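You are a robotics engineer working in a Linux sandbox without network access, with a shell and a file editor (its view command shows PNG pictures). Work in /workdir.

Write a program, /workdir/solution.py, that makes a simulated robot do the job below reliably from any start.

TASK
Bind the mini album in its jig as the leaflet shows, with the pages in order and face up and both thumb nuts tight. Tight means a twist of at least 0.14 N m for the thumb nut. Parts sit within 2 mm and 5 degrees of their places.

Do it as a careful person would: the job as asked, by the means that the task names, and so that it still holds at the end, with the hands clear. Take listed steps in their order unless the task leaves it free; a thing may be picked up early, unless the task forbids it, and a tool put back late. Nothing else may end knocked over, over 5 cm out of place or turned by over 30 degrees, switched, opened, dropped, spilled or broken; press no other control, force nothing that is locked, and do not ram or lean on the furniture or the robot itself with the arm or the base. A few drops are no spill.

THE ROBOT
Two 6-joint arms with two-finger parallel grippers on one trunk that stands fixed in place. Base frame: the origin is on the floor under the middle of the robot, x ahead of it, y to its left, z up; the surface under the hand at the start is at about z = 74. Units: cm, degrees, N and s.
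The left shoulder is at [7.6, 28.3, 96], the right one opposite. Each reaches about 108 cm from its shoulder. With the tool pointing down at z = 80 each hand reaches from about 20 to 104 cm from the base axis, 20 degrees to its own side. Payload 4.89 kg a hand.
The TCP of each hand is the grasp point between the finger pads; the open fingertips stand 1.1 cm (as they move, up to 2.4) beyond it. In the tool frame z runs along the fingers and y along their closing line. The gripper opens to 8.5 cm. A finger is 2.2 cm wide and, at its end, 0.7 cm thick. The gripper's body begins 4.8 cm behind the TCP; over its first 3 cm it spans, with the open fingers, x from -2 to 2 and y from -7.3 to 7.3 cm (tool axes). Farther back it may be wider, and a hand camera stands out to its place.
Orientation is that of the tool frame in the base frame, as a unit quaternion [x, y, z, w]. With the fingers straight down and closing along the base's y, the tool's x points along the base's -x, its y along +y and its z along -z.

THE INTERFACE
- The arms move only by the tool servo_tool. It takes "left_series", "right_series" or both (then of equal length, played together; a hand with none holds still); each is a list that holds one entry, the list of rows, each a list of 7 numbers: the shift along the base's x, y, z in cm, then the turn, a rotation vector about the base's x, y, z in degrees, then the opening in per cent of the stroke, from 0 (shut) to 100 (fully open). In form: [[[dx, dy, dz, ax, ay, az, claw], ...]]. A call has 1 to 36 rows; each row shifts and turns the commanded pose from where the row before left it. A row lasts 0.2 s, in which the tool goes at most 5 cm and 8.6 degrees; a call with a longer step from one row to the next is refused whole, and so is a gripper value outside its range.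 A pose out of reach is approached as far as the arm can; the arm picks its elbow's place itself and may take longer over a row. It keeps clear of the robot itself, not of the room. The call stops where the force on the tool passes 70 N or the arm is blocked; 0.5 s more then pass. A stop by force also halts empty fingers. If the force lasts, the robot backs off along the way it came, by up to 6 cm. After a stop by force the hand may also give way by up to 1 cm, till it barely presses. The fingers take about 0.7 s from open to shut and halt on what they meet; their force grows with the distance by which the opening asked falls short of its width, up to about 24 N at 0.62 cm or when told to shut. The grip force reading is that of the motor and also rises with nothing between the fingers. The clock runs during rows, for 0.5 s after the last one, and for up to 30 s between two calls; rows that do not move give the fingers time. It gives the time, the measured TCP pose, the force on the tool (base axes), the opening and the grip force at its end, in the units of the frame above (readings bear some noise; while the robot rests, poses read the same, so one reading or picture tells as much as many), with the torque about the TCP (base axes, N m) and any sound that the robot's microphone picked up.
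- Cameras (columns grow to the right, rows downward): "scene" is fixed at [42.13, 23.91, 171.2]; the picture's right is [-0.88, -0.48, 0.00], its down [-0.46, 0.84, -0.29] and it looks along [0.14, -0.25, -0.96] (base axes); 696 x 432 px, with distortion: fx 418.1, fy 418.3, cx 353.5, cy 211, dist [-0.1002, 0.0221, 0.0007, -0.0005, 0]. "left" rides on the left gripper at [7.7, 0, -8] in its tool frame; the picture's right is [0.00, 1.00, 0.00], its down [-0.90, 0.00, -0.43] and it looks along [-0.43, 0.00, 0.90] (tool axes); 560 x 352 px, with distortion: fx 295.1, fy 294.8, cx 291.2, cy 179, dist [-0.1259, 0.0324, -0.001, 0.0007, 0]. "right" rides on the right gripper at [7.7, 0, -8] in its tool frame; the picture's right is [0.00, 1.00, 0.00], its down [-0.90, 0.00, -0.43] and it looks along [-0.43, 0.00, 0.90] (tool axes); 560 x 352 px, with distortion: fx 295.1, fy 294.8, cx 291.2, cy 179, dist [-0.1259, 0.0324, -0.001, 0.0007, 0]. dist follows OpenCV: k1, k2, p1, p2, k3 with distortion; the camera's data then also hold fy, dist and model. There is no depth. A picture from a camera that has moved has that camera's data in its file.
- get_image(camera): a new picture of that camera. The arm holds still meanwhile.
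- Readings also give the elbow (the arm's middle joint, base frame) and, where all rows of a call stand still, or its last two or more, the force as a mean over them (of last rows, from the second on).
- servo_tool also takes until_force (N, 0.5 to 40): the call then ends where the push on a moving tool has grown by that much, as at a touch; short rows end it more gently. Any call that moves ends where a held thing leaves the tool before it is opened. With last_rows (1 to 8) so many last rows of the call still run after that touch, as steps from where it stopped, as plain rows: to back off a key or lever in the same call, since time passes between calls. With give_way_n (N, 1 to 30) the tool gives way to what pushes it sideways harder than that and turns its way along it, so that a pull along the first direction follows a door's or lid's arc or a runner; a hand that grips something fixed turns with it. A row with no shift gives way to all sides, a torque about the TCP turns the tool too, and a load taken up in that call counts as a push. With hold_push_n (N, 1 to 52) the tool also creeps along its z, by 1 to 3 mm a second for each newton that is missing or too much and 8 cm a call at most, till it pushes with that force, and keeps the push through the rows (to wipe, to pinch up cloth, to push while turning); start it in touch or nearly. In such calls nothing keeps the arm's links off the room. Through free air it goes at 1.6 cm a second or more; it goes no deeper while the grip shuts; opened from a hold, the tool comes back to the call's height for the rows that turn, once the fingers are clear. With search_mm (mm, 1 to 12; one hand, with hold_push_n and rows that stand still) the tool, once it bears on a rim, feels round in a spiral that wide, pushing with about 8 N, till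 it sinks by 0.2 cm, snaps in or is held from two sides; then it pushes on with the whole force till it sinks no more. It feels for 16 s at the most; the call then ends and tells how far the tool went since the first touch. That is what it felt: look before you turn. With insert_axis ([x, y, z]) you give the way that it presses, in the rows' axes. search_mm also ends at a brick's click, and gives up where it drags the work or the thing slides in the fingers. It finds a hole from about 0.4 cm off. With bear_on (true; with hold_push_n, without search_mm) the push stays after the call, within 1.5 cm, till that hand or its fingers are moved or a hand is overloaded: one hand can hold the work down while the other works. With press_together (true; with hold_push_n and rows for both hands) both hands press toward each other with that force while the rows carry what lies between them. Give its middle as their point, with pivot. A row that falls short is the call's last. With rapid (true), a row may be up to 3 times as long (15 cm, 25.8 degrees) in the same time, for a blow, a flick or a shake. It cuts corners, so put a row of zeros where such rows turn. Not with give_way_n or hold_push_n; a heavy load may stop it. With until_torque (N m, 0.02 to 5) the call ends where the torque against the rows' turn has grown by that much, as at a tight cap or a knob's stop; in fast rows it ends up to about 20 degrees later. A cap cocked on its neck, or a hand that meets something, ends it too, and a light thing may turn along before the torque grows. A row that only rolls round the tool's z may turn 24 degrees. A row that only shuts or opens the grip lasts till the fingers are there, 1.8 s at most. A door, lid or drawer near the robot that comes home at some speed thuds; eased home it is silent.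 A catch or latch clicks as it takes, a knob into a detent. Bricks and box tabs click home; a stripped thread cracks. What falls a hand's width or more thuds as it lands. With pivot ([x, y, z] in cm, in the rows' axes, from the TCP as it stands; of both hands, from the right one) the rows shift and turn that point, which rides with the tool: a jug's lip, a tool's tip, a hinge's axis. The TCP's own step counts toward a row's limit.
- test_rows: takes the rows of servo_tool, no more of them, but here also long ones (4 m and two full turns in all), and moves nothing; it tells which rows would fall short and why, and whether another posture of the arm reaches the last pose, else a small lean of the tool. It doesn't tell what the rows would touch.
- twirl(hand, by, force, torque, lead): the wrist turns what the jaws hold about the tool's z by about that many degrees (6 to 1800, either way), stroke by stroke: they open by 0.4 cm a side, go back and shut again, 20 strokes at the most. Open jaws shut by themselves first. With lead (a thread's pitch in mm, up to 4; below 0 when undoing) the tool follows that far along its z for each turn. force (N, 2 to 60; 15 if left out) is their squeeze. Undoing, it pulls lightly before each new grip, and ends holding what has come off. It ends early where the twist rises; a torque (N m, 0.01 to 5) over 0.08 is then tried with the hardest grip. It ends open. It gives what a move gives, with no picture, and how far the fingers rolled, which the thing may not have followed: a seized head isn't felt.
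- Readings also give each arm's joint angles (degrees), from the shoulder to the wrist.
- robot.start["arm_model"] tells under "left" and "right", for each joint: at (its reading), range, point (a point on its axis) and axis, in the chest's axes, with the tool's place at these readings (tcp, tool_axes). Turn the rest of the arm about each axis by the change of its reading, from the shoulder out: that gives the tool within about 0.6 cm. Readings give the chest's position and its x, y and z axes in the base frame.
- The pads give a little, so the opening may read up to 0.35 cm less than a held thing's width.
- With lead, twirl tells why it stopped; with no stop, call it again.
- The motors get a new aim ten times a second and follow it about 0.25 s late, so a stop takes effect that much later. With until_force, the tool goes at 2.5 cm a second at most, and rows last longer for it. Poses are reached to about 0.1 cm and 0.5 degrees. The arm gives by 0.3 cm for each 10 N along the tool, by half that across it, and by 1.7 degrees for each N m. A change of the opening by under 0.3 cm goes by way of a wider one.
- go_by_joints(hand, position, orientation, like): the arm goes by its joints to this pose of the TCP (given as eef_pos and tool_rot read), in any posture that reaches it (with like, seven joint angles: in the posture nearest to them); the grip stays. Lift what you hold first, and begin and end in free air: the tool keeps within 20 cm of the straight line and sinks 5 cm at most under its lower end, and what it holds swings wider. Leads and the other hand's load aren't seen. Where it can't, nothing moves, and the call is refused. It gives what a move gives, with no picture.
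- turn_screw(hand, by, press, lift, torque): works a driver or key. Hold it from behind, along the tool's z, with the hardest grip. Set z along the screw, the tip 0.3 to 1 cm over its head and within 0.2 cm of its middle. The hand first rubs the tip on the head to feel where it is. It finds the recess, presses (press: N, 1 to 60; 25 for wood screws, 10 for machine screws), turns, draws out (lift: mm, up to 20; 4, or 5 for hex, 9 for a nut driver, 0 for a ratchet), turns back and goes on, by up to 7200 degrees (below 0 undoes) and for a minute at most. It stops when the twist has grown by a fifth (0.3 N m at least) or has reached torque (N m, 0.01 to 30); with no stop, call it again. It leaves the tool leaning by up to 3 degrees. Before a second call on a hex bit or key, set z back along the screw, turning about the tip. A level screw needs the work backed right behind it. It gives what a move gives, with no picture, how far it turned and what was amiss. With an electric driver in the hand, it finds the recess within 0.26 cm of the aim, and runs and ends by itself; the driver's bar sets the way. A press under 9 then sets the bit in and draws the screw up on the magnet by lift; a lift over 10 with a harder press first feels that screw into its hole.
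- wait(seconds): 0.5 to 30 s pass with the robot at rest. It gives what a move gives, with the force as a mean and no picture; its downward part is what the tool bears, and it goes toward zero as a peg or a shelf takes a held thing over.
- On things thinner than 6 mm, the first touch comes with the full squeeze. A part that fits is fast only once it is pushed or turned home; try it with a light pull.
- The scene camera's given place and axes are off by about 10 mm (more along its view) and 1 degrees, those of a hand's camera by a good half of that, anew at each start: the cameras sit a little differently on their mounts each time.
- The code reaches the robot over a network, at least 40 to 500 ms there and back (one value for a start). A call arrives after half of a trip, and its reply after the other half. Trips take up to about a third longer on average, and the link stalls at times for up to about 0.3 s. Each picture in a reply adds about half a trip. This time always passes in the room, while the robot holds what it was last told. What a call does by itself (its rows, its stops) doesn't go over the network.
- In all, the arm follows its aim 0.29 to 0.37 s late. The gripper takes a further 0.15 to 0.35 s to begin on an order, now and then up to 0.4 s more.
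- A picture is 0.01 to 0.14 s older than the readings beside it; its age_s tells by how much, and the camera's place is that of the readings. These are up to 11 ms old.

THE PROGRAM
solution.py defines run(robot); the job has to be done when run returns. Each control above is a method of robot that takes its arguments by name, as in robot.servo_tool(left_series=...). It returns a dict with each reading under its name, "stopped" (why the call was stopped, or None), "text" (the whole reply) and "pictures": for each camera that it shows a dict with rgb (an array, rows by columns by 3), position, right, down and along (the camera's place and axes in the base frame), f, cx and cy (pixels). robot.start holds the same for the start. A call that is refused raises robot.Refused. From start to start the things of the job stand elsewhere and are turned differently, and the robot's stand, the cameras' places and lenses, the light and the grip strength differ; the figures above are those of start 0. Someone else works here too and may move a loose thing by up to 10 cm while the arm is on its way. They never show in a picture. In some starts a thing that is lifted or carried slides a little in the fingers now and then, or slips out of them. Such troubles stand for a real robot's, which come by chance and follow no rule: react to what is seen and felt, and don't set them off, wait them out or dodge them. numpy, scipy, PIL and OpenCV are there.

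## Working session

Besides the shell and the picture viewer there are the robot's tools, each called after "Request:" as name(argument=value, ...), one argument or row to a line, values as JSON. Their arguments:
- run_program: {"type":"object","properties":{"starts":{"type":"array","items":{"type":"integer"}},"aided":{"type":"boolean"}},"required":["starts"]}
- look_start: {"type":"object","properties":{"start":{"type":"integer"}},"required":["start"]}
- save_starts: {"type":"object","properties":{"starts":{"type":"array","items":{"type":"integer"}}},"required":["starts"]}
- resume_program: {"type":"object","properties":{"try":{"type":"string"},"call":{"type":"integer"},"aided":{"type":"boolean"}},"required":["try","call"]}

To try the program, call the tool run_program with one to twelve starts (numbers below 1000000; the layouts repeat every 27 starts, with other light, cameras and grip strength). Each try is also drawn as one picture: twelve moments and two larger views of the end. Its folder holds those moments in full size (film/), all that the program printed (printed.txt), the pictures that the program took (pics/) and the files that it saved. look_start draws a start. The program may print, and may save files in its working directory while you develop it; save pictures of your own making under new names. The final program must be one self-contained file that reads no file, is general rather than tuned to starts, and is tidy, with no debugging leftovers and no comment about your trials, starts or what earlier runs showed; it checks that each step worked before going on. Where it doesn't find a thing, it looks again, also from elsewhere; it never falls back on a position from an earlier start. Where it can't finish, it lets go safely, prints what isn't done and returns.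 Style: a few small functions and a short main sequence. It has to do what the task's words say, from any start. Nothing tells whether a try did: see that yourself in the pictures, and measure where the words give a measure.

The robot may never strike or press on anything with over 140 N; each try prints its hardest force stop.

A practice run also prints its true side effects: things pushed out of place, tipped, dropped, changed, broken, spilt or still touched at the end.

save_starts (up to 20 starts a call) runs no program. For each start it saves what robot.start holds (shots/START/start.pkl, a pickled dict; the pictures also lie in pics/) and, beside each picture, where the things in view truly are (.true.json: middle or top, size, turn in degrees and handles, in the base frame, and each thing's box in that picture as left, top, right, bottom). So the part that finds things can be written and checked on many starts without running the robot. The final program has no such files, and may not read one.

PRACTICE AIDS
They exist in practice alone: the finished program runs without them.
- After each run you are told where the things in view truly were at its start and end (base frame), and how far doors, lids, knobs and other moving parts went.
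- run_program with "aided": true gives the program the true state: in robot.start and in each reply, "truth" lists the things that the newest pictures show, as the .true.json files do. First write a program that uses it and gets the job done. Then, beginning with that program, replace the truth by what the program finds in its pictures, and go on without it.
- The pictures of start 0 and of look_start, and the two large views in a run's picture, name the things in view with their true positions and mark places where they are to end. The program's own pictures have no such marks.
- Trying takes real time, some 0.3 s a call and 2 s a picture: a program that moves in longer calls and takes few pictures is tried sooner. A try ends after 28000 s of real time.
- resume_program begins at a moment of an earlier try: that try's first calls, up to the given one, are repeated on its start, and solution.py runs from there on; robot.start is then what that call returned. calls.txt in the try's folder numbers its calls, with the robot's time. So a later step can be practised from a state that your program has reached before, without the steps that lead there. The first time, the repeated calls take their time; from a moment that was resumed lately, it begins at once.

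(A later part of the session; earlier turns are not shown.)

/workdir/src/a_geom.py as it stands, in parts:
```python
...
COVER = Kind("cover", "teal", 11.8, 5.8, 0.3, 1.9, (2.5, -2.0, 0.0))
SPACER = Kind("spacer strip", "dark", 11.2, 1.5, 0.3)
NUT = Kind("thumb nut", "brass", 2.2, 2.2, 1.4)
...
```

View /workdir/my/t.png

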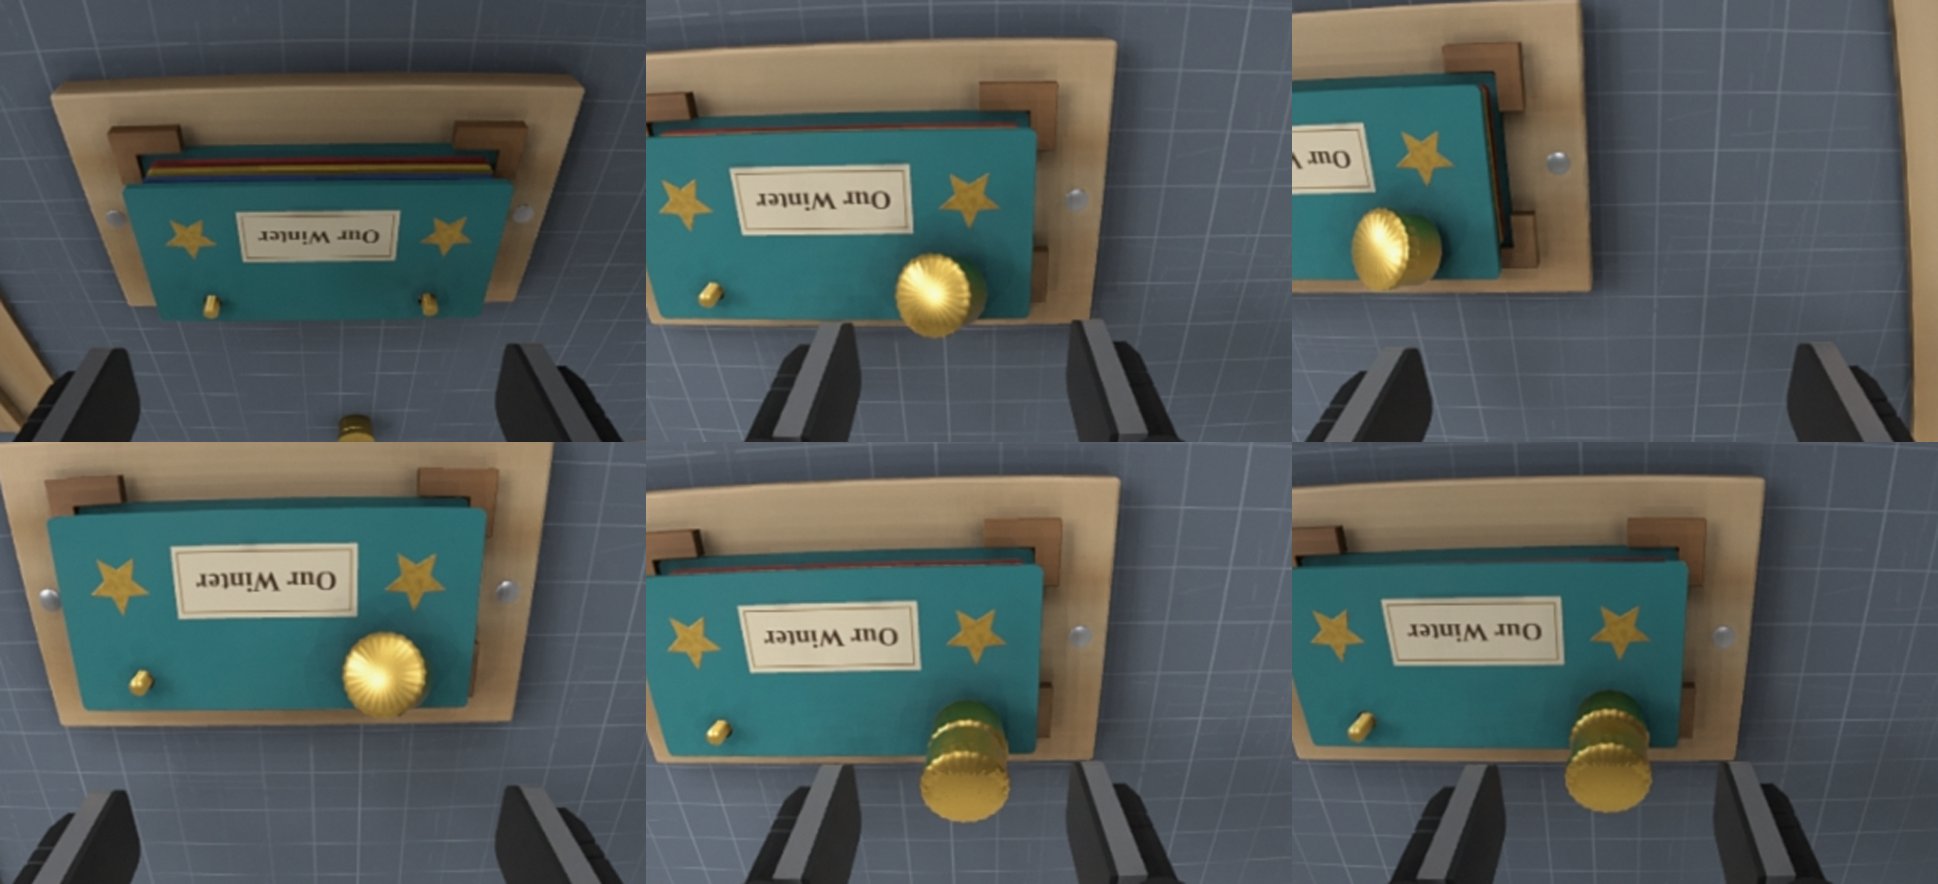

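```bash
cd /workdir; grep -E "^spacer" runs/028_start12/notes.txt; awk '/MARK.*spacer/{n++} n>=3' runs/028_start12/notes.txt | grep -vE "^above" | sed 's/stopped in.*//; s/spacer strip//; s/  */ /g; s/F \[[^]]*\]//' | cut -c1-70 | head -34 | tr '\n' ';'; echo; python3 dsum.py 028_start10 8 | tail -1;  python3 dsum.py 028_start21 8 | sed -n 2p; python3 dsum.py 028_start13 8 | sed -n 2p; awk '/MARK.*spacer/{n++} n>=3' runs/028_start21/notes.txt | grep -vE "^above" | sed 's/stopped in.*//; s/spacer strip//; s/  */ /g; s/F \[[^]]*\]//' | cut -c1-70 | head -24 | tr '\n' ';'
```

```text
spacer strip [96.57 -18.51 75.40 | 90.0 t0.0] [91.32 -18.76 75.40 | 90.0 t0.0] [88.84 27.26 75.40 | 75.0 t0.0]
MARK 218 add t=352 cpu=24;look [95.78 -4.52 74.28 | -81.8 t0.0] 0.94 0.94;lean 14 0;touch [94.9 -4.59 76.74]  w 2.81 ;touch again [94.91 -4.58 76.69]  w 2.15 ;grip [94.91 -4.59 76.69]  w 0.64 ;TROUBLE the grip on the failed;scan 1.4 -0.2;stack [0.9 0.37 0.97] [-46.04 0.66 1.38] 0.0 0.48;look [95.82 -4.49 74.28 | -81.8 t0.0] 0.94 0.95;lean 14 0;touch [95.16 -4.61 76.74]  w 2.84 ;touch again [95.15 -4.61 76.69]  w 2.13 ;grip [95.16 -4.61 76.7 ]  w 0.64 ;TROUBLE the grip on the failed;scan 1.9 -0.19;stack [0.78 1.16 0.22] [-41.95 -0.4 -1.04] 0.0 0.49;look [95.95 -4.49 74.27 | -82.1 t0.0] 0.96 0.94;lean 14 2;touch [95.19 -4.74 76.77]  w 2.87 ;touch again [95.19 -4.74 76.73]  w 2.1 ;grip [95.18 -4.74 76.73]  w 0.66 ;TROUBLE the grip on the failed;scan 1.1 -0.23;stack [ 0.28 1.63 -0.29] [-45.67 1.21 2.45] 0.0 0.36;look [96.05 -4.48 74.27 | -81.7 t0.0] 0.96 0.94;lean 14 2;touch [95.43 -4.67 76.81]  w 2.82 ;touch again [95.42 -4.67 76.76]  w 2.13 ;grip [95.42 -4.67 76.76]  w 0.65 ;TROUBLE the grip on the failed;scan 1.07 -0.2;stack [0.67 0.71 0.62] [-46.14 2.17 5.58] 0.0 0.52;look [96.19 -4.47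 74.27 | -80.6 t0.0] 0.95 0.94;
@160 blue page -1 3 6 | [-1.0 3.1 76.95 y-91 t15] a0.98 T78.2 T78.4 g78.5 w5.7 !! | [-4.9 3.1 75.34 y-85 t22] a0.75 T77.2 T77.4 g77.8 w4.2 !! | [-6.4 3.0 74.94 y-90 t17] a0.96 T77.4 T77.5 g77.5 w4.1 !! | [-6.9 3.1 74.92 y-90 t15] a0.90 T77.3 T77.2 g77.4 w4.3 !! | [-7.8 3.1 74.19 y-90 t0] a0.98 T76.9 T77.1 g77.3 w4.5 !! | [-7.8 3.1 74.19 y-90 t0] a0.97 T76.9 T77.1 g77.1 w4.4 !! | [-7.8 3.1 74.19 y-90 t0] a0.97 T77.0 T77.1 g77.1 w4.5 !! (7 looks)
@43 red page -1 -0 6 | [-0.8 0.0 76.92 y-90 t30] a0.60 T77.4 T77.6 g77.7 w3.7 !! | [-0.8 -0.0 76.94 y-90 t31] a0.60 T77.4 T77.5 g77.8 w3.6 !! | [-0.6 -0.0 77.10 y-90 t35] a0.58 T77.5 T77.6 g77.8 w3.5 !! | [-0.4 0.0 77.09 y-90 t35] a0.57 T77.5 T77.6 g77.8 w3.4 !! | [-0.2 -0.0 77.15 y-90 t38] a0.57 T77.5 T77.6 g77.8 w3.3 !! (5 looks)
@43 red page -0 -0 6 | [-0.5 1.5 76.36 y-89 t31] a0.71 T77.4 T77.5 g77.7 w3.8 !! | [-0.5 1.9 76.36 y-86 t32] a0.57 T77.4 T77.5 g77.8 w3.8 !! | [-0.3 -0.2 77.27 y-86 t38] a0.74 T77.5 T77.6 g77.8 w3.3 !! | [0.1 -0.1 77.21 y-86 t37] a0.86 T77.5 T77.6 g77.8 w3.4 !! | [0.1 -0.2 77.35 y-89 t42] a0.58 T77.5 T77.7 g77.8 w3.0 !! | [-0.9 -0.3 75.86 y-90 t2] a0.98 T77.3 T77.4 g77.5 w5.2 (6 looks)
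MARK 292 add t=548 cpu=35;look [88.93 25.05 75.47 | -74.3 t0.0] 0.96 0.95;lean 0 0;touch [88.95 24.99 77.55]  w 2.8 ;touch again [88.94 24.98 77.59]  w 2.07 ;grip [88.96 24.99 77.66]  w 1.48 ;carried [77.99 -2.31 81.24]  w 1.48 ;held [0.01 0.03 0.05] [-0.27 1.21 -0.27] 0.81 [0.05 0.02 2.15] 1.48;gap 0.36 1.1 8.1;work_down -0.02 [77.88 -2.07 79.45]  w 0.78 ;scan 0.95 0.42;stack [0.37 1.09 0.2 ] [-26.07 -2.81 -3.86] 0.56 0.65;look [80.49 -1.89 75.37 | -90.1 t4.3] 0.8 0.82;lean 0 0;touch [80.5 -1.88 79.06]  w 2.82 ;touch again [80.39 -1.66 79.05]  w 2.13 ;grip [80.39 -1.66 79.07]  w 0.6 ;TROUBLE the grip on the failed;scan 0.95 0.3;stack [0.24 1.1 0.27] [-28.35 -5.03 -7.6 ] 0.59 0.61;look [80.50 -1.90 75.37 | -89.9 t3.7] 0.82 0.82;lean 0 0;touch [80.51 -1.86 79.05]  w 2.83 ;touch again [80.53 -1.98 78.95]  w 2.12 ;
```

```bash
cd /workdir; ls; cat build.sh; wc -l src/*.py; cat src/a_geom.py
```

```text
base.py
build.sh
dev.py
dsum.py
ed.py
exp1.py
exp2.py
exp3.py
exp4.py
exp5.py
exp6.py
exp7.py
exp8.py
full.py
mont.py
my
off.py
pics
runs
shots
solution.py
src
src_old1
src_old2
src_old3
stackshots.pkl
start0
sum.py
t1.py
t2.py
t_reach.py
truth.pkl
vis0.py
#!/bin/bash
# usage: build.sh expfile [run call]
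cd /workdir
if [ -n "$2" ]; then R="RESUME = ('$2', $3)"; else R="RESUME = None"; fi
(cat src/*.py dev.py; echo "$R"; cat $1) > solution.py
python3 -c "exec(open('solution.py').read())" && date
  111 src/a_geom.py
  354 src/b_vision.py
  145 src/c_hand.py
  674 src/d_job.py
   29 src/e_main.py
 1313 total
"""Binds the mini album: threads pages, spacers and cover on the posts, then tightens both thumb nuts.

Poses are 4x4 matrices in the base frame (cm). A flat part has its origin in the middle of its top
face, x along its length, y toward its holes and z up. A nut has its origin in the middle of its top.
"""
from dataclasses import dataclass

import cv2
import numpy as np
from scipy.ndimage import gaussian_filter1d, map_coordinates
from scipy.optimize import least_squares, minimize
from scipy.spatial.transform import Rotation


@dataclass(frozen=True)
class Kind:
    """The shape and look of a part; `picture` is a patch of other colour (half length, from y, to y)."""
    name: str
    colour: str
    length: float
    width: float
    thickness: float
    hole_y: float = 0.0
    picture: tuple = ()
    picture_height: float = 0.0
    ground: str = ""


PHOTO = (4.3, -2.15, 0.6)
BOARD = Kind("back board", "teal", 11.8, 5.8, 0.3, 1.9, ground="wood")
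RED = Kind("red page", "red", 11.2, 5.2, 0.2, 1.85, PHOTO, 0.25)
YELLOW = Kind("yellow page", "yellow", 11.2, 5.2, 0.2, 1.85, PHOTO, 0.25)
BLUE = Kind("blue page", "blue", 11.2, 5.2, 0.2, 1.85, PHOTO, 0.25)
PINK = Kind("pink page", "pink", 11.2, 5.2, 0.2, 1.85)
COVER = Kind("cover", "teal", 11.8, 5.8, 0.3, 1.9, (2.5, -2.0, 0.0))
SPACER = Kind("spacer strip", "dark", 11.2, 1.5, 0.3)
NUT = Kind("thumb nut", "brass", 2.2, 2.2, 1.4)
LEAFLET_ORDER = (RED, SPACER, YELLOW, SPACER, BLUE, SPACER, PINK, COVER)

HOLE_X, HOLE_RADIUS = 3.8, 0.3
POST_HEIGHT = 2.9       # above the back board
TABLE_Z = 74.0
REST_HEIGHT = 1.2       # of the ribs and of the jig's plate, above the table


# ---------------------------------------------------------------- geometry

def pose(position=(0, 0, 0), rotvec=(0, 0, 0)):
    out = np.eye(4)
    out[:3, :3] = Rotation.from_rotvec(rotvec, degrees=True).as_matrix()
    out[:3, 3] = position
    return out


def level(position, yaw):
    return pose(position, (0, 0, yaw))


def shifted(frame, shift):
    return pose(shift) @ frame


def raised(frame, height):
    return shifted(frame, (0, 0, height))


def turned(frame, rotvec, point):
    """The frame turned about a point; the rotation vector is in base axes."""
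    return pose(point) @ pose(rotvec=rotvec) @ pose(-np.asarray(point)) @ frame


def apply(frame, points):
    return np.asarray(points, float) @ frame[:3, :3].T + frame[:3, 3]


def inverse(frame):
    return np.linalg.inv(frame)


def rotvec_of(frame):
    return Rotation.from_matrix(frame[:3, :3]).as_rotvec(degrees=True)


def heading(direction):
    return np.degrees(np.arctan2(direction[1], direction[0]))


def yaw_of(frame):
    return heading(frame[:2, 0])


def tilt_of(frame):
    return np.degrees(np.arccos(min(1.0, abs(frame[2, 2]))))


def apart(a, b):
    """The level distance between two poses."""
    return np.linalg.norm(a[:2, 3] - b[:2, 3])


def holes(kind):
    return np.array([[-HOLE_X, kind.hole_y, 0], [HOLE_X, kind.hole_y, 0]])


FINGERS_DOWN = pose(rotvec=(0, 180, 0))
CAMERA_MOUNT = pose((7.7, 0, -8), (0, -25.5, 0)) @ pose(rotvec=(0, 0, 90))


def fingertip(opening):
    """How far the fingertips stand beyond the TCP; they swing forward as they shut."""
    return np.sqrt(6.06 ** 2 - (opening / 2 - 0.5) ** 2) - 3.66
```

```bash
cd /workdir; cat src/b_vision.py
```

```text
# ---------------------------------------------------------------- pictures

COLOURS = {  # hue from, hue to, least and most saturation
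    "red": (350, 374, 0.45, 1.0), "pink": (320, 362, 0.13, 0.43), "yellow": (41, 62, 0.52, 1.0),
    "blue": (210, 240, 0.42, 1.0), "teal": (155, 198, 0.33, 1.0), "wood": (10, 44, 0.17, 0.7),
    "brass": (37, 64, 0.47, 1.0), "warm": (15, 110, 0.05, 1.0)}
MAT_COLOUR = np.array([0.9, 1.0, 1.1])


class Shot:
    """A picture with its camera's pose, white balance and the region that the fingers hide."""

    def __init__(self, picture, camera=None, gain=1.0):
        self.picture = picture
        self.camera = self.given_pose(picture) if camera is None else camera
        self.size = np.array(picture["rgb"].shape[1::-1])
        self.hidden = np.zeros(picture["rgb"].shape[:2], np.uint8)
        self.tool = None
        self.balance(gain)

    @staticmethod
    def given_pose(picture):
        axes = np.array([picture["right"], picture["down"], picture["along"]], float).T
        return pose(picture["position"], Rotation.from_matrix(axes).as_rotvec(degrees=True))

    def balance(self, gain):
        self.gain = gain
        self.rgb = (self.picture["rgb"] * gain).astype(np.float32)
        self.hsv = cv2.cvtColor(cv2.GaussianBlur(self.rgb, (0, 0), 0.7), cv2.COLOR_RGB2HSV)
        self.masks = {}

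    def balance_on_mat(self, centre, reach):
        """Takes the bluer half of the greyish pixels round a place on the table to be the mat."""
        pixels, seen = self.plan(level((*centre[:2], TABLE_Z), 0), reach, 0.5, self.picture["rgb"])
        pixels = pixels[seen].astype(float)
        pixels = pixels[(pixels.min(1) > 0.55 * pixels.max(1)) & (pixels.min(1) > 45) & (pixels.max(1) < 235)]
        if len(pixels) > 200:
            ratios = pixels / pixels[:, 1:2]
            blueness = ratios[:, 2] / ratios[:, 0]
            self.balance(MAT_COLOUR / np.median(ratios[blueness >= np.median(blueness)], 0))

    def hide_fingers(self, opening):
        tip, inner = fingertip(opening), opening / 2
        for side in (-1, 1):
            for half, near, far, top, bottom in ((1.2, inner - 0.03, inner + 0.9, tip - 4.2, tip + 0.05),
                                                 (1.4, inner + 0.4, inner + 2.0, tip - 5.0, tip - 2.5),
                                                 (1.9, inner + 0.7, inner + 3.0, tip - 6.0, tip - 4.6)):
                box = [(x, side * y, z) for x in (-half, half) for y in (near, far) for z in (top, bottom)]
                corners = np.clip(self.project(apply(self.tool, box)), -2000, 2000).astype(np.int32)
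                cv2.fillConvexPoly(self.hidden, cv2.convexHull(corners), 1)

    def project(self, points, camera=None):
        local = apply(inverse(self.camera if camera is None else camera), points)
        x, y = np.moveaxis(local[..., :2] / np.maximum(local[..., 2:], 1e-3), -1, 0)
        k1, k2, p1, p2, k3 = self.picture["dist"]
        r2 = np.minimum(x * x + y * y, 4.0)
        radial = 1 + r2 * (k1 + r2 * (k2 + r2 * k3))
        u = x * radial + 2 * p1 * x * y + p2 * (r2 + 2 * x * x)
        v = y * radial + p1 * (r2 + 2 * y * y) + 2 * p2 * x * y
        return np.stack([self.picture["f"] * u + self.picture["cx"], self.picture["fy"] * v + self.picture["cy"]], -1)

    def sample(self, image, pixels):
        return map_coordinates(image, [pixels[..., 1], pixels[..., 0]], order=1, mode="nearest")

    def colours(self, pixels):
        return np.stack([self.sample(self.rgb[..., channel], pixels) for channel in range(3)], -1)

    def sees(self, pixels):
        return np.all((pixels > 1) & (pixels < self.size - 2), -1) & (self.sample(self.hidden, pixels) == 0)

    def plan(self, frame, reach, cell, image):
        """The image laid on the xy plane of a frame (rows along y), and where the picture shows that plane."""
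        steps = np.arange(-round(reach / cell), round(reach / cell) + 1) * cell
        x, y = np.meshgrid(steps, steps)
        pixels = self.project(apply(frame, np.stack([x, y, 0 * x], -1))).astype(np.float32)
        return cv2.remap(image, pixels[..., 0], pixels[..., 1], cv2.INTER_LINEAR), self.sees(pixels)

    def mask(self, colour):
        if colour not in self.masks:
            hue, saturation, value = np.moveaxis(self.hsv, -1, 0)
            if colour == "dark":
                mat = (abs(hue - 210) < 40) & (abs(saturation - 0.2) < 0.12) & (value > 50) & (self.hidden == 0)
                usual = np.median(value[mat]) if mat.sum() > 500 else 0.8 * np.median(value)
                shaded_mat = (abs(hue - 220) < 50) & (saturation > 0.11)
                found = (value < 0.72 * usual) & (saturation < 0.33) & ~shaded_mat
            else:
                first, last, least, most = COLOURS[colour]
                found = ((hue - first) % 360 < last - first) & (saturation > least) & (saturation <= most)
                found &= value > 25
            self.masks[colour] = found.astype(np.float32)
            if colour in ("brass", "warm"):  # bridges the highlights
                self.masks[colour] = cv2.morphologyEx(self.masks[colour], cv2.MORPH_CLOSE, np.ones((7, 7)))
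        return self.masks[colour]


def pattern(kind, x, y):
    """The regions that make up a part's look, as (colour, +1 if it is there or -1 if not, region)."""
    if kind is NUT:
        radius = np.hypot(x, y)
        ring = (radius > 1.4) & (radius < 2.3)
        sectors = [("brass", -1, ring & (along > radius / 2)) for along in (x, -x, y, -y)]
        return [("brass", 1, radius < 0.95)] + sectors
    outside = np.maximum(abs(x) - kind.length / 2, abs(y) - kind.width / 2)
    body, ring = outside < -0.1, (outside > 0.1) & (outside < 0.9)
    regions = [(kind.colour, -1, ring & side) for side in
               (abs(x) > kind.length / 2, y > kind.width / 2, y < -kind.width / 2)]
    if kind.picture:
        half, low, high = kind.picture
        patch = np.maximum(abs(x) - half, abs(y - (low + high) / 2) - (high - low) / 2)
        regions.append((kind.colour, -1, patch < -0.2))
        body &= patch > 0.15
    else:
        regions.append((kind.colour, 1, body & (abs(x) < 2.2) & (abs(y) < 1.8)))
    if kind.ground:
        regions.append((kind.ground, 1, (outside > 0.4) & (outside < 1.4)))
    return regions + [(kind.colour, 1, body & (x < 0)), (kind.colour, 1, body & (x >= 0))]


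def match(shot, kind, frame, reach, turns=None, least=0.25):
    """Where the part's look fits on the xy plane of a frame, as (score, pose), the best first."""
    cell = 0.25 if reach > 15 else 0.15
    half = int((kind.length / 2 + 2.2) / cell)
    if turns is None:
        turns = [0] if kind is NUT else np.arange(0, 360 if kind.picture else 180, 5)
    x, y = np.meshgrid(*[np.arange(-half, half + 1) * cell] * 2)
    plans, best, best_turn = {}, -1.0, 0.0
    for turn in turns:
        cos, sin = np.cos(np.radians(turn)), np.sin(np.radians(turn))
        scores = []
        for colour, sign, region in pattern(kind, cos * x + sin * y, cos * y - sin * x):
            if colour not in plans:
                mask, seen = shot.plan(frame, reach + half * cell, cell, shot.mask(colour))
                plans[colour] = (2 * mask - 1) * seen
            kernel = (sign * region / region.sum()).astype(np.float32)
            scores.append(cv2.matchTemplate(plans[colour], kernel, cv2.TM_CCORR))
        score = 0.6 * np.min(scores, 0) + 0.4 * np.mean(scores, 0)
        best_turn = np.where(score > best, turn, best_turn)
        best = np.maximum(best, score)
    found = []
    while best.max() > least and len(found) < 8:
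        row, column = np.unravel_index(best.argmax(), best.shape)
        place = (np.array([column, row]) - len(best) // 2) * cell
        found.append((best[row, column], frame @ level((*place, 0), best_turn[row, column])))
        rows, columns = np.ogrid[:len(best), :len(best)]
        local = apply(level((0, 0, 0), -best_turn[row, column]),
                      np.stack(np.broadcast_arrays(columns - column, rows - row, 0), -1) * cell)
        best[(abs(local[..., 0]) < 0.9 * kind.length) & (abs(local[..., 1]) < 0.9 * kind.width)] = -1
    return found


def fitness(shot, kind, parts):
    """How well the picture's colours fit the part at each of these poses, from -1 to 1."""
    x, y = np.meshgrid(np.arange(-7, 7, 0.11), np.arange(-4, 4, 0.11))
    parts, scores = np.array(parts), []
    for colour, sign, region in pattern(kind, x, y):
        points = np.random.default_rng(0).choice(np.stack([x, y, 0 * x], -1)[region], 60)
        pixels = shot.project(points @ parts[:, :3, :3].transpose(0, 2, 1) + parts[:, None, :3, 3])
        scores.append(np.mean(sign * (2 * shot.sample(shot.mask(colour), pixels) - 1) * shot.sees(pixels), 1))
    return 0.3 * np.min(scores, 0) + 0.7 * np.mean(scores, 0)


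def search(shot, kind, part, slack, seed):
    """Finds a pose that may be far from the first one, by drawing poses ever closer round those that fit best."""
    random = np.random.default_rng(seed)
    mean, spread = np.zeros(6), np.diag(np.square(slack))
    for _ in range(16):
        trials = random.multivariate_normal(mean, spread, 250)
        changes = np.tile(np.eye(4), (len(trials), 1, 1))
        changes[:, :3, :3], changes[:, :3, 3] = Rotation.from_rotvec(trials[:, 3:], True).as_matrix(), trials[:, :3]
        best = trials[np.argsort(fitness(shot, kind, part @ changes))[-25:]]
        mean, spread = best.mean(0), 0.4 * spread + 0.6 * np.cov(best.T)
    return part @ pose(mean[:3], mean[3:])


def holes_first(shot, kind, part):
    """Of the two ways round that a plain rectangle can lie, the one with dark spots where the holes are."""
    def brightness(frame):
        spots = holes(kind)[:, None] + 0.4 * np.array([(x, y, 0) for x in np.linspace(-1, 1, 7) for y in np.linspace(-1, 1, 7)])
        values = shot.sample(shot.hsv[..., 2], shot.project(apply(frame, spots)))
        return np.mean(np.percentile(values, 8, axis=1) / np.percentile(values, 75, axis=1))
    return min((part, part @ level((0, 0, 0), 180)), key=brightness)


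def outline(kind):
    """Points on the edges of a part's top face, with their normals that point out of the material."""
    angles = np.arange(24) * np.pi / 12
    circle = np.stack([np.cos(angles), np.sin(angles), 0 * angles], 1)
    if kind is NUT:
        return circle * kind.width / 2, circle
    a, b = kind.length / 2, kind.width / 2
    points, normals = [], []
    for side in (-1, 1):
        points += [(u, side * b, 0) for u in np.linspace(0.5 - a, a - 0.5, 20)]
        points += [(side * a, u, 0) for u in np.linspace(0.35 - b, b - 0.35, 10)]
        normals += [(0, side, 0)] * 20 + [(side, 0, 0)] * 10
    points, normals = np.array(points, float), np.array(normals, float)
    if kind is BOARD:
        free = np.where(normals[:, 0] == 0, abs(points[:, 0]) < 4.1, abs(points[:, 1]) < 1.5)
        return points[free], normals[free]
    rims = [centre + HOLE_RADIUS * circle[::2] for centre in holes(kind)]
    return np.vstack([points, *rims]), np.vstack([normals, -circle[::2], -circle[::2]])


def likeness(shot, kind, part, colours):
    """How much colours resemble the part as this picture shows it, from 0 to 1."""
    points, normals = outline(kind)
    pixels = shot.project(apply(part, points - 0.3 * normals))
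    pixels = pixels[shot.sees(pixels) & (shot.sample(shot.mask(kind.colour), pixels) > 0.9)]
    if len(pixels) < 5:
        return np.zeros(colours.shape[:-1])
    own = np.median(shot.colours(pixels), 0)
    scale = np.maximum(colours @ own / (own @ own), 1e-3)
    tint = np.linalg.norm(colours - scale[..., None] * own, axis=-1) / (0.1 * scale * np.linalg.norm(own) + 6)
    return np.exp(-tint ** 2 - (np.log(scale) / 0.55) ** 2)


def visible_outline(shot, kind, part, widest_wall):
    """The outline's points that show as a clean edge, with their pixels and their normals in the picture."""
    points, normals = outline(kind)
    pixels = shot.project(apply(part, points))
    tangent = shot.project(apply(part, points + 0.01 * np.cross((0, 0, 1), normals))) - pixels
    outward = tangent[:, ::-1] * (1, -1) / np.linalg.norm(tangent, axis=1, keepdims=True)
    outward *= np.sign(np.sum(outward * (shot.project(apply(part, points + 0.01 * normals)) - pixels), 1))[:, None]
    lower = points - (0, 0, kind.thickness)
    lower_pixels = shot.project(apply(part, lower))
    wall = np.sum(outward * (lower_pixels - pixels), 1)
    usable = (wall < widest_wall) | (kind is NUT)
    if kind is SPACER:  # its walls are as dark as its top, so their lower edge is what shows
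        on_rim = (abs(points[:, 0]) < kind.length / 2) & (abs(points[:, 1]) < kind.width / 2)
        usable |= ~on_rim | (wall > 0.8 * wall[on_rim].max())
        points, pixels = np.where(wall[:, None] > 0, lower, points), np.where(wall[:, None] > 0, lower_pixels, pixels)
    usable &= shot.sees(pixels)
    return points[usable], pixels[usable], outward[usable]


def find_edges(shot, kind, part, reach):
    """Looks `reach` pixels to both sides of the outline.

    Gives the model's points, the pixels found for them, their normals and how many were looked for."""
    points, pixels, outward = visible_outline(shot, kind, part, 0.35 if reach < 6 else 5.0)
    steps = np.arange(-reach - 3, reach + 3.01, 0.25)
    lines = pixels[:, None] + steps[None, :, None] * outward[:, None]
    colours = shot.colours(lines)
    slope = 4 * np.linalg.norm(gaussian_filter1d(colours, 3, axis=1, order=1), axis=2)
    own, seen = likeness(shot, kind, part, colours), shot.sees(lines)
    middle, before, after = slope[:, 12:-12], slope[:, 11:-13], slope[:, 13:-11]
    merit = np.sqrt(middle) * own[:, :-24] * (1 - 0.9 * own[:, 24:])
    merit *= (middle >= before) & (middle > after) & (middle > 2.5) & seen[:, :-24] & seen[:, 24:]
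    at = np.arange(len(points)), merit.argmax(1)
    bend = np.minimum(before[at] - 2 * middle[at] + after[at], -1e-6)
    offset = steps[12:-12][at[1]] + 0.125 * (before[at] - after[at]) / bend
    good = merit[at] > 0.35
    return points[good], (pixels + offset[:, None] * outward)[good], outward[good], len(points)


def edge_errors(shot, part, edges, camera=None):
    points, pixels, outward, _ = edges
    return np.sum((shot.project(apply(part, points), camera) - pixels) * outward, 1)


def refine(shot, kind, part, slack, reaches=(14, 8, 4, 2.5)):
    """Fits the outline to the picture. `slack` is the doubt in the first pose (its own axes; cm, degrees).

    Gives the pose and the share of the outline that agrees with it."""
    change = np.zeros(6)
    for reach in reaches:
        edges = find_edges(shot, kind, part @ pose(change[:3], change[3:]), reach)

        def errors(trial):
            return edge_errors(shot, part @ pose(trial[:3], trial[3:]), edges)

        for _ in range(3):
            weight = 1 / np.sqrt(1 + (errors(change) / (reach / 5)) ** 2) / (reach / 3)
            change = least_squares(lambda trial: np.r_[errors(trial) * weight, trial / slack], change, max_nfev=4).x
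    agree = np.sum(abs(errors(change)) < 1.0) / max(edges[3], 12 if kind is NUT else 25)
    return part @ pose(change[:3], change[3:]), agree


def measure(shot, kind, part, slack):
    """Like refine, but searches more widely where the outline does not fit at once."""
    near = np.minimum(slack, (1, 1, 1, 6, 6, 6))
    fits = [refine(shot, kind, part, near)]
    while max(agree for _, agree in fits) < 0.7 and len(fits) < 7:
        fits.append(refine(shot, kind, search(shot, kind, part, slack, len(fits)), near, (8, 4, 2.5)))
    return max(fits, key=lambda fit: fit[1] + fitness(shot, kind, fit[:1])[0])


def triangulate(shots, points):
    """Where the lines of sight meet that run from each shot's camera through its point."""
    eyes = [shot.camera[:3, 3] for shot in shots]
    across = [np.eye(3) - np.outer(ray, ray) / (ray @ ray) for ray in np.subtract(points, eyes)]
    return np.linalg.solve(sum(across), sum(matrix @ eye for matrix, eye in zip(across, eyes)))


def other_end(face):
    return face @ pose((0, 0, -NUT.thickness), (180, 0, 0))


def silhouette_fit(shots, nut):
    """How well a nut at this pose fills its silhouettes, up to 1."""
    rims = apply(nut, np.vstack([outline(NUT)[0], outline(NUT)[0] - (0, 0, NUT.thickness)]))
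    scores = []
    for shot in shots:
        hull = cv2.convexHull(shot.project(rims).astype(np.float32))[:, 0]
        rays = np.linspace(hull, np.roll(hull, 1, 0), 4) - hull.mean(0)
        inner, outer = (shot.sample(shot.mask("warm"), hull.mean(0) + scale * rays).mean() for scale in (0.9, 1.15))
        scores.append(inner - outer)
    return np.mean(scores)


def lying_nut(shots, middle):
    """Fits a nut that lies on its side near a point. Gives the pose of the end that faces the last camera."""
    def end(x):
        return level(x[:3], x[3]) @ pose((NUT.thickness / 2, 0, 0), (0, 90, 0))

    fits = [minimize(lambda x: -silhouette_fit(shots, end(x)), (*middle, yaw), method="Nelder-Mead",
                     options={"initial_simplex": (*middle, yaw) + np.eye(5, 4) * (0.5, 0.5, 0.3, 25), "maxfev": 150})
            for yaw in (0, 45, 90, 135)]
    best = end(min(fits, key=lambda fit: fit.fun).x)
    return max((best, other_end(best)), key=lambda face: (shots[-1].camera - face)[:3, 3] @ face[:3, 2])


def closed_end(shot, face):
    """The pose of a nut's closed end: that of the face in view if its middle is evenly shaded, else that of the other."""
    x, y = np.mgrid[-1:1:19j, -1:1:19j]
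    inside = np.hypot(x, y) <= 1
    values = shot.plan(face, 0.45, 0.05, shot.hsv[..., 2])[0][inside]
    slopes = np.stack([x[inside], y[inside], np.ones(len(values))], 1)
    contrast = np.std(values - slopes @ np.linalg.lstsq(slopes, values, rcond=None)[0]) / values.mean()
    note("hole", round(contrast, 3))
    return face if contrast < 0.05 else other_end(face)


def calibrate(shots, board):
    """Finds the camera's true place on its hand together with the board's pose, from several views of the board."""
    views = [refine(shot, BOARD, guess, (2, 2, 1, 2, 2, 5))[0] for shot, guess in zip(shots, board)]
    edges = [find_edges(shot, BOARD, view, 2.5) for shot, view in zip(shots, views)]
    start = level((*views[0][:2, 3], TABLE_Z + REST_HEIGHT + BOARD.thickness), yaw_of(views[0]))
    slack = np.array([1, 1, 1, 2, 2, 2, 5, 5, 0.1, 10])

    def unpack(x):
        return CAMERA_MOUNT @ pose(x[:3], x[3:6]), start @ level(x[6:9], x[9])

    def errors(x):
        mount, frame = unpack(x)
        return np.concatenate([edge_errors(shot, frame, found, shot.tool @ mount) for shot, found in zip(shots, edges)])

    x = np.zeros(10)
    for scale in (100, 2, 0.7, 0.4, 0.4):
        weight = 1 / np.sqrt(1 + (errors(x) / scale) ** 2)
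        x = least_squares(lambda trial: np.r_[errors(trial) * weight, trial / slack], x).x
    return *unpack(x), np.median(abs(errors(x)))
```

```bash
cd /workdir; cat src/c_hand.py
```

```text
# ---------------------------------------------------------------- the arms

STROKE = 8.5
PAN_AXIS, SHOULDER_Z = (6.0, 42.0), 96.0
ARM_LENGTH, WRIST_ASIDE, WRIST_OUT, TOOL_LENGTH = 81.7, 13.3, 10.0, 24.2


class Trouble(Exception):
    """A step did not work."""


class Hand:
    """One arm with its gripper and camera. `tool` is the measured pose and `aim` the commanded one."""

    def __init__(self, robot, side):
        self.robot, self.side = robot, side
        self.sign = 1 if side == "left" else -1
        self.read(robot.start)
        self.aim, self.opening = self.tool, self.width
        self.mount, self.gain = CAMERA_MOUNT, 1.0
        given = Shot.given_pose(robot.start["pictures"][side]) @ inverse(CAMERA_MOUNT)
        self.picture_offset = self.tool[:3, 3] - given[:3, 3]

    @property
    def middle_yaw(self):
        return -15 * self.sign

    def read(self, reply):
        rotation = Rotation.from_quat(reply[self.side + "_tool_rot"])
        self.tool = pose(reply[self.side + "_eef_pos"], rotation.as_rotvec(degrees=True))
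        self.width = reply[self.side + "_width"]
        self.force = np.array(reply.get(self.side + "_mean force", reply[self.side + "_force"]))
        self.twist = reply[self.side + "_wrist_torque"][2]
        self.stopped = reply["stopped"]
        self.text = reply["text"]
        self.reply = {k: v for k, v in reply.items() if k != "pictures"}

    def look(self):
        picture = self.robot.get_image(camera=self.side)["pictures"][self.side]
        tool = shifted(Shot.given_pose(picture) @ inverse(CAMERA_MOUNT), self.picture_offset)
        shot = Shot(picture, tool @ self.mount, self.gain)
        shot.tool = tool
        shot.hide_fingers(self.width)
        return shot

    def spare_reach(self, tool):
        """By how much the arm could still stretch at this pose."""
        wrist = tool[:3, 3] - TOOL_LENGTH * tool[:3, 2] - (PAN_AXIS[0], self.sign * PAN_AXIS[1], SHOULDER_Z)
        pan = np.arctan2(wrist[1], wrist[0]) + self.sign * np.arcsin(min(1.0, WRIST_ASIDE / np.hypot(*wrist[:2])))
        aside = np.array([-np.sin(pan), np.cos(pan), 0])
        outward = np.cross(tool[:3, 2], aside)
        end = wrist - aside * (wrist @ aside) - WRIST_OUT * outward / np.linalg.norm(outward)
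        return ARM_LENGTH - np.linalg.norm(end)

    def outward(self, place):
        """The level direction from the shoulder to a place."""
        way = place[:2, 3] - (PAN_AXIS[0], self.sign * PAN_AXIS[1])
        return way / np.linalg.norm(way)

    def leaned(self, tool, point, spare=1.0):
        """The pose, leaned about a point away from the shoulder by as little as brings it within reach."""
        x, y = self.outward(tool)
        for angle in range(46):
            trial = turned(tool, (angle * y, -angle * x, 0), point)
            if self.spare_reach(trial) > spare:
                break
        return trial

    def lean_and_yaw(self, tool):
        """An orientation as a lean and a yaw that lies within the range of the wrist."""
        axis = np.cross((0, 0, -1), tool[:3, 2])
        lean = axis / max(np.linalg.norm(axis), 1e-9) * tilt_of(tool)
        yaw = yaw_of(pose(rotvec=-lean) @ tool @ FINGERS_DOWN)
        return np.r_[lean, (yaw - self.middle_yaw + 180) % 360 - 180 + self.middle_yaw]

    def rows(self, start, goal, step):
        first, last = self.lean_and_yaw(start), self.lean_and_yaw(goal)
        shift = goal[:3, 3] - start[:3, 3]
        count = int(max(np.linalg.norm(shift) / step, np.linalg.norm(last - first) / 7.5)) + 1
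        turns = [pose(rotvec=way[:3]) @ level((0, 0, 0), way[3]) for way in np.linspace(first, last, count + 1)]
        claw = float(np.clip(100 * self.opening / STROKE, 0, 100))
        return [[*(shift / count).tolist(), *rotvec_of(b @ inverse(a)).tolist(), claw] for a, b in zip(turns, turns[1:])]

    def send(self, rows, **guard):
        self.read(self.robot.servo_tool(**{self.side + "_series": [rows]}, **guard))

    def move(self, *goals, opening=None, step=4.0, still=0, **guard):
        """Goes through the poses, then rests for `still` rows. Tells whether nothing stopped it."""
        self.opening = self.opening if opening is None else opening
        way = [self.aim, *goals] + [goals[-1] if goals else self.aim] * still
        rows = [row for start, goal in zip(way, way[1:]) for row in self.rows(start, goal, step)]
        for first in range(0, len(rows), 36):
            self.send(rows[first:first + 36], **guard)
            if self.stopped:
                break
        miss = inverse(way[-1]) @ self.tool
        if not self.stopped and (np.linalg.norm(miss[:3, 3]) > 1.2 or np.linalg.norm(rotvec_of(miss)) > 3):
            self.stopped = "it fell short"
            note("SHORT", self.text[-400:])
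        self.aim = self.tool if self.stopped else way[-1]
        return not self.stopped

    def grip(self, opening):
        return self.move(opening=opening, still=2)

    def work_down(self, goal):
        """Lowers the hand to a pose. Where it catches, it circles under a light push until it slips on."""
        circle = [(np.cos(angle), np.sin(angle), 0) for angle in np.linspace(0, 2 * np.pi, 9)]
        for radius in (0.15, 0.25, 0.15, 0.35, 0.25):
            self.move(goal, step=0.25, until_force=4)
            left = self.tool[2, 3] - goal[2, 3]
            state("work_down %.2f" % left, self)
            if not self.stopped or left < 0.2 or self.is_empty():
                return True
            pushing = raised(goal, left - 0.2)
            self.move(*(shifted(pushing, radius * np.array(way)) for way in circle), pushing)
        return False

    def roll(self, yaw, opening, step=23.9, **guard):
        """Sets the grip, then turns the tool about its own axis to a yaw. Tells whether nothing stopped it."""
        self.opening = opening
        angle = self.lean_and_yaw(self.aim)[3] - yaw
        count = int(abs(angle) / step) + 1
        claw = 100 * opening / STROKE
        self.send([[0, 0, 0, 0, 0, 0, claw]] + [[0, 0, 0, *(self.aim[:3, 2] * angle / count).tolist(), claw]] * count, **guard)
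        self.aim = self.tool if self.stopped or "hold_push_n" in guard else self.aim @ pose(rotvec=(0, 0, angle))
        return not self.stopped

    def is_empty(self):
        """Whether the fingers, told to squeeze, have met nothing."""
        return self.width < self.opening + 0.25 and self.opening > 0

    def home_in(self, goal, tolerance=0.05):
        """Goes on toward a pose until the readings agree with it; the joints stick by about a millimetre."""
        for _ in range(5):
            error = goal[:3, 3] - self.tool[:3, 3]
            twist = rotvec_of(goal @ inverse(self.tool))
            if np.linalg.norm(error * (1, 1, 0.5)) < tolerance and np.linalg.norm(twist) < 0.4:
                break
            self.aim = shifted(turned(self.tool, 0.25 * twist, self.tool[:3, 3]), 0.25 * error)
            if not self.move(goal, still=1):
                break
        return np.linalg.norm(goal[:3, 3] - self.tool[:3, 3]) < 0.3
```

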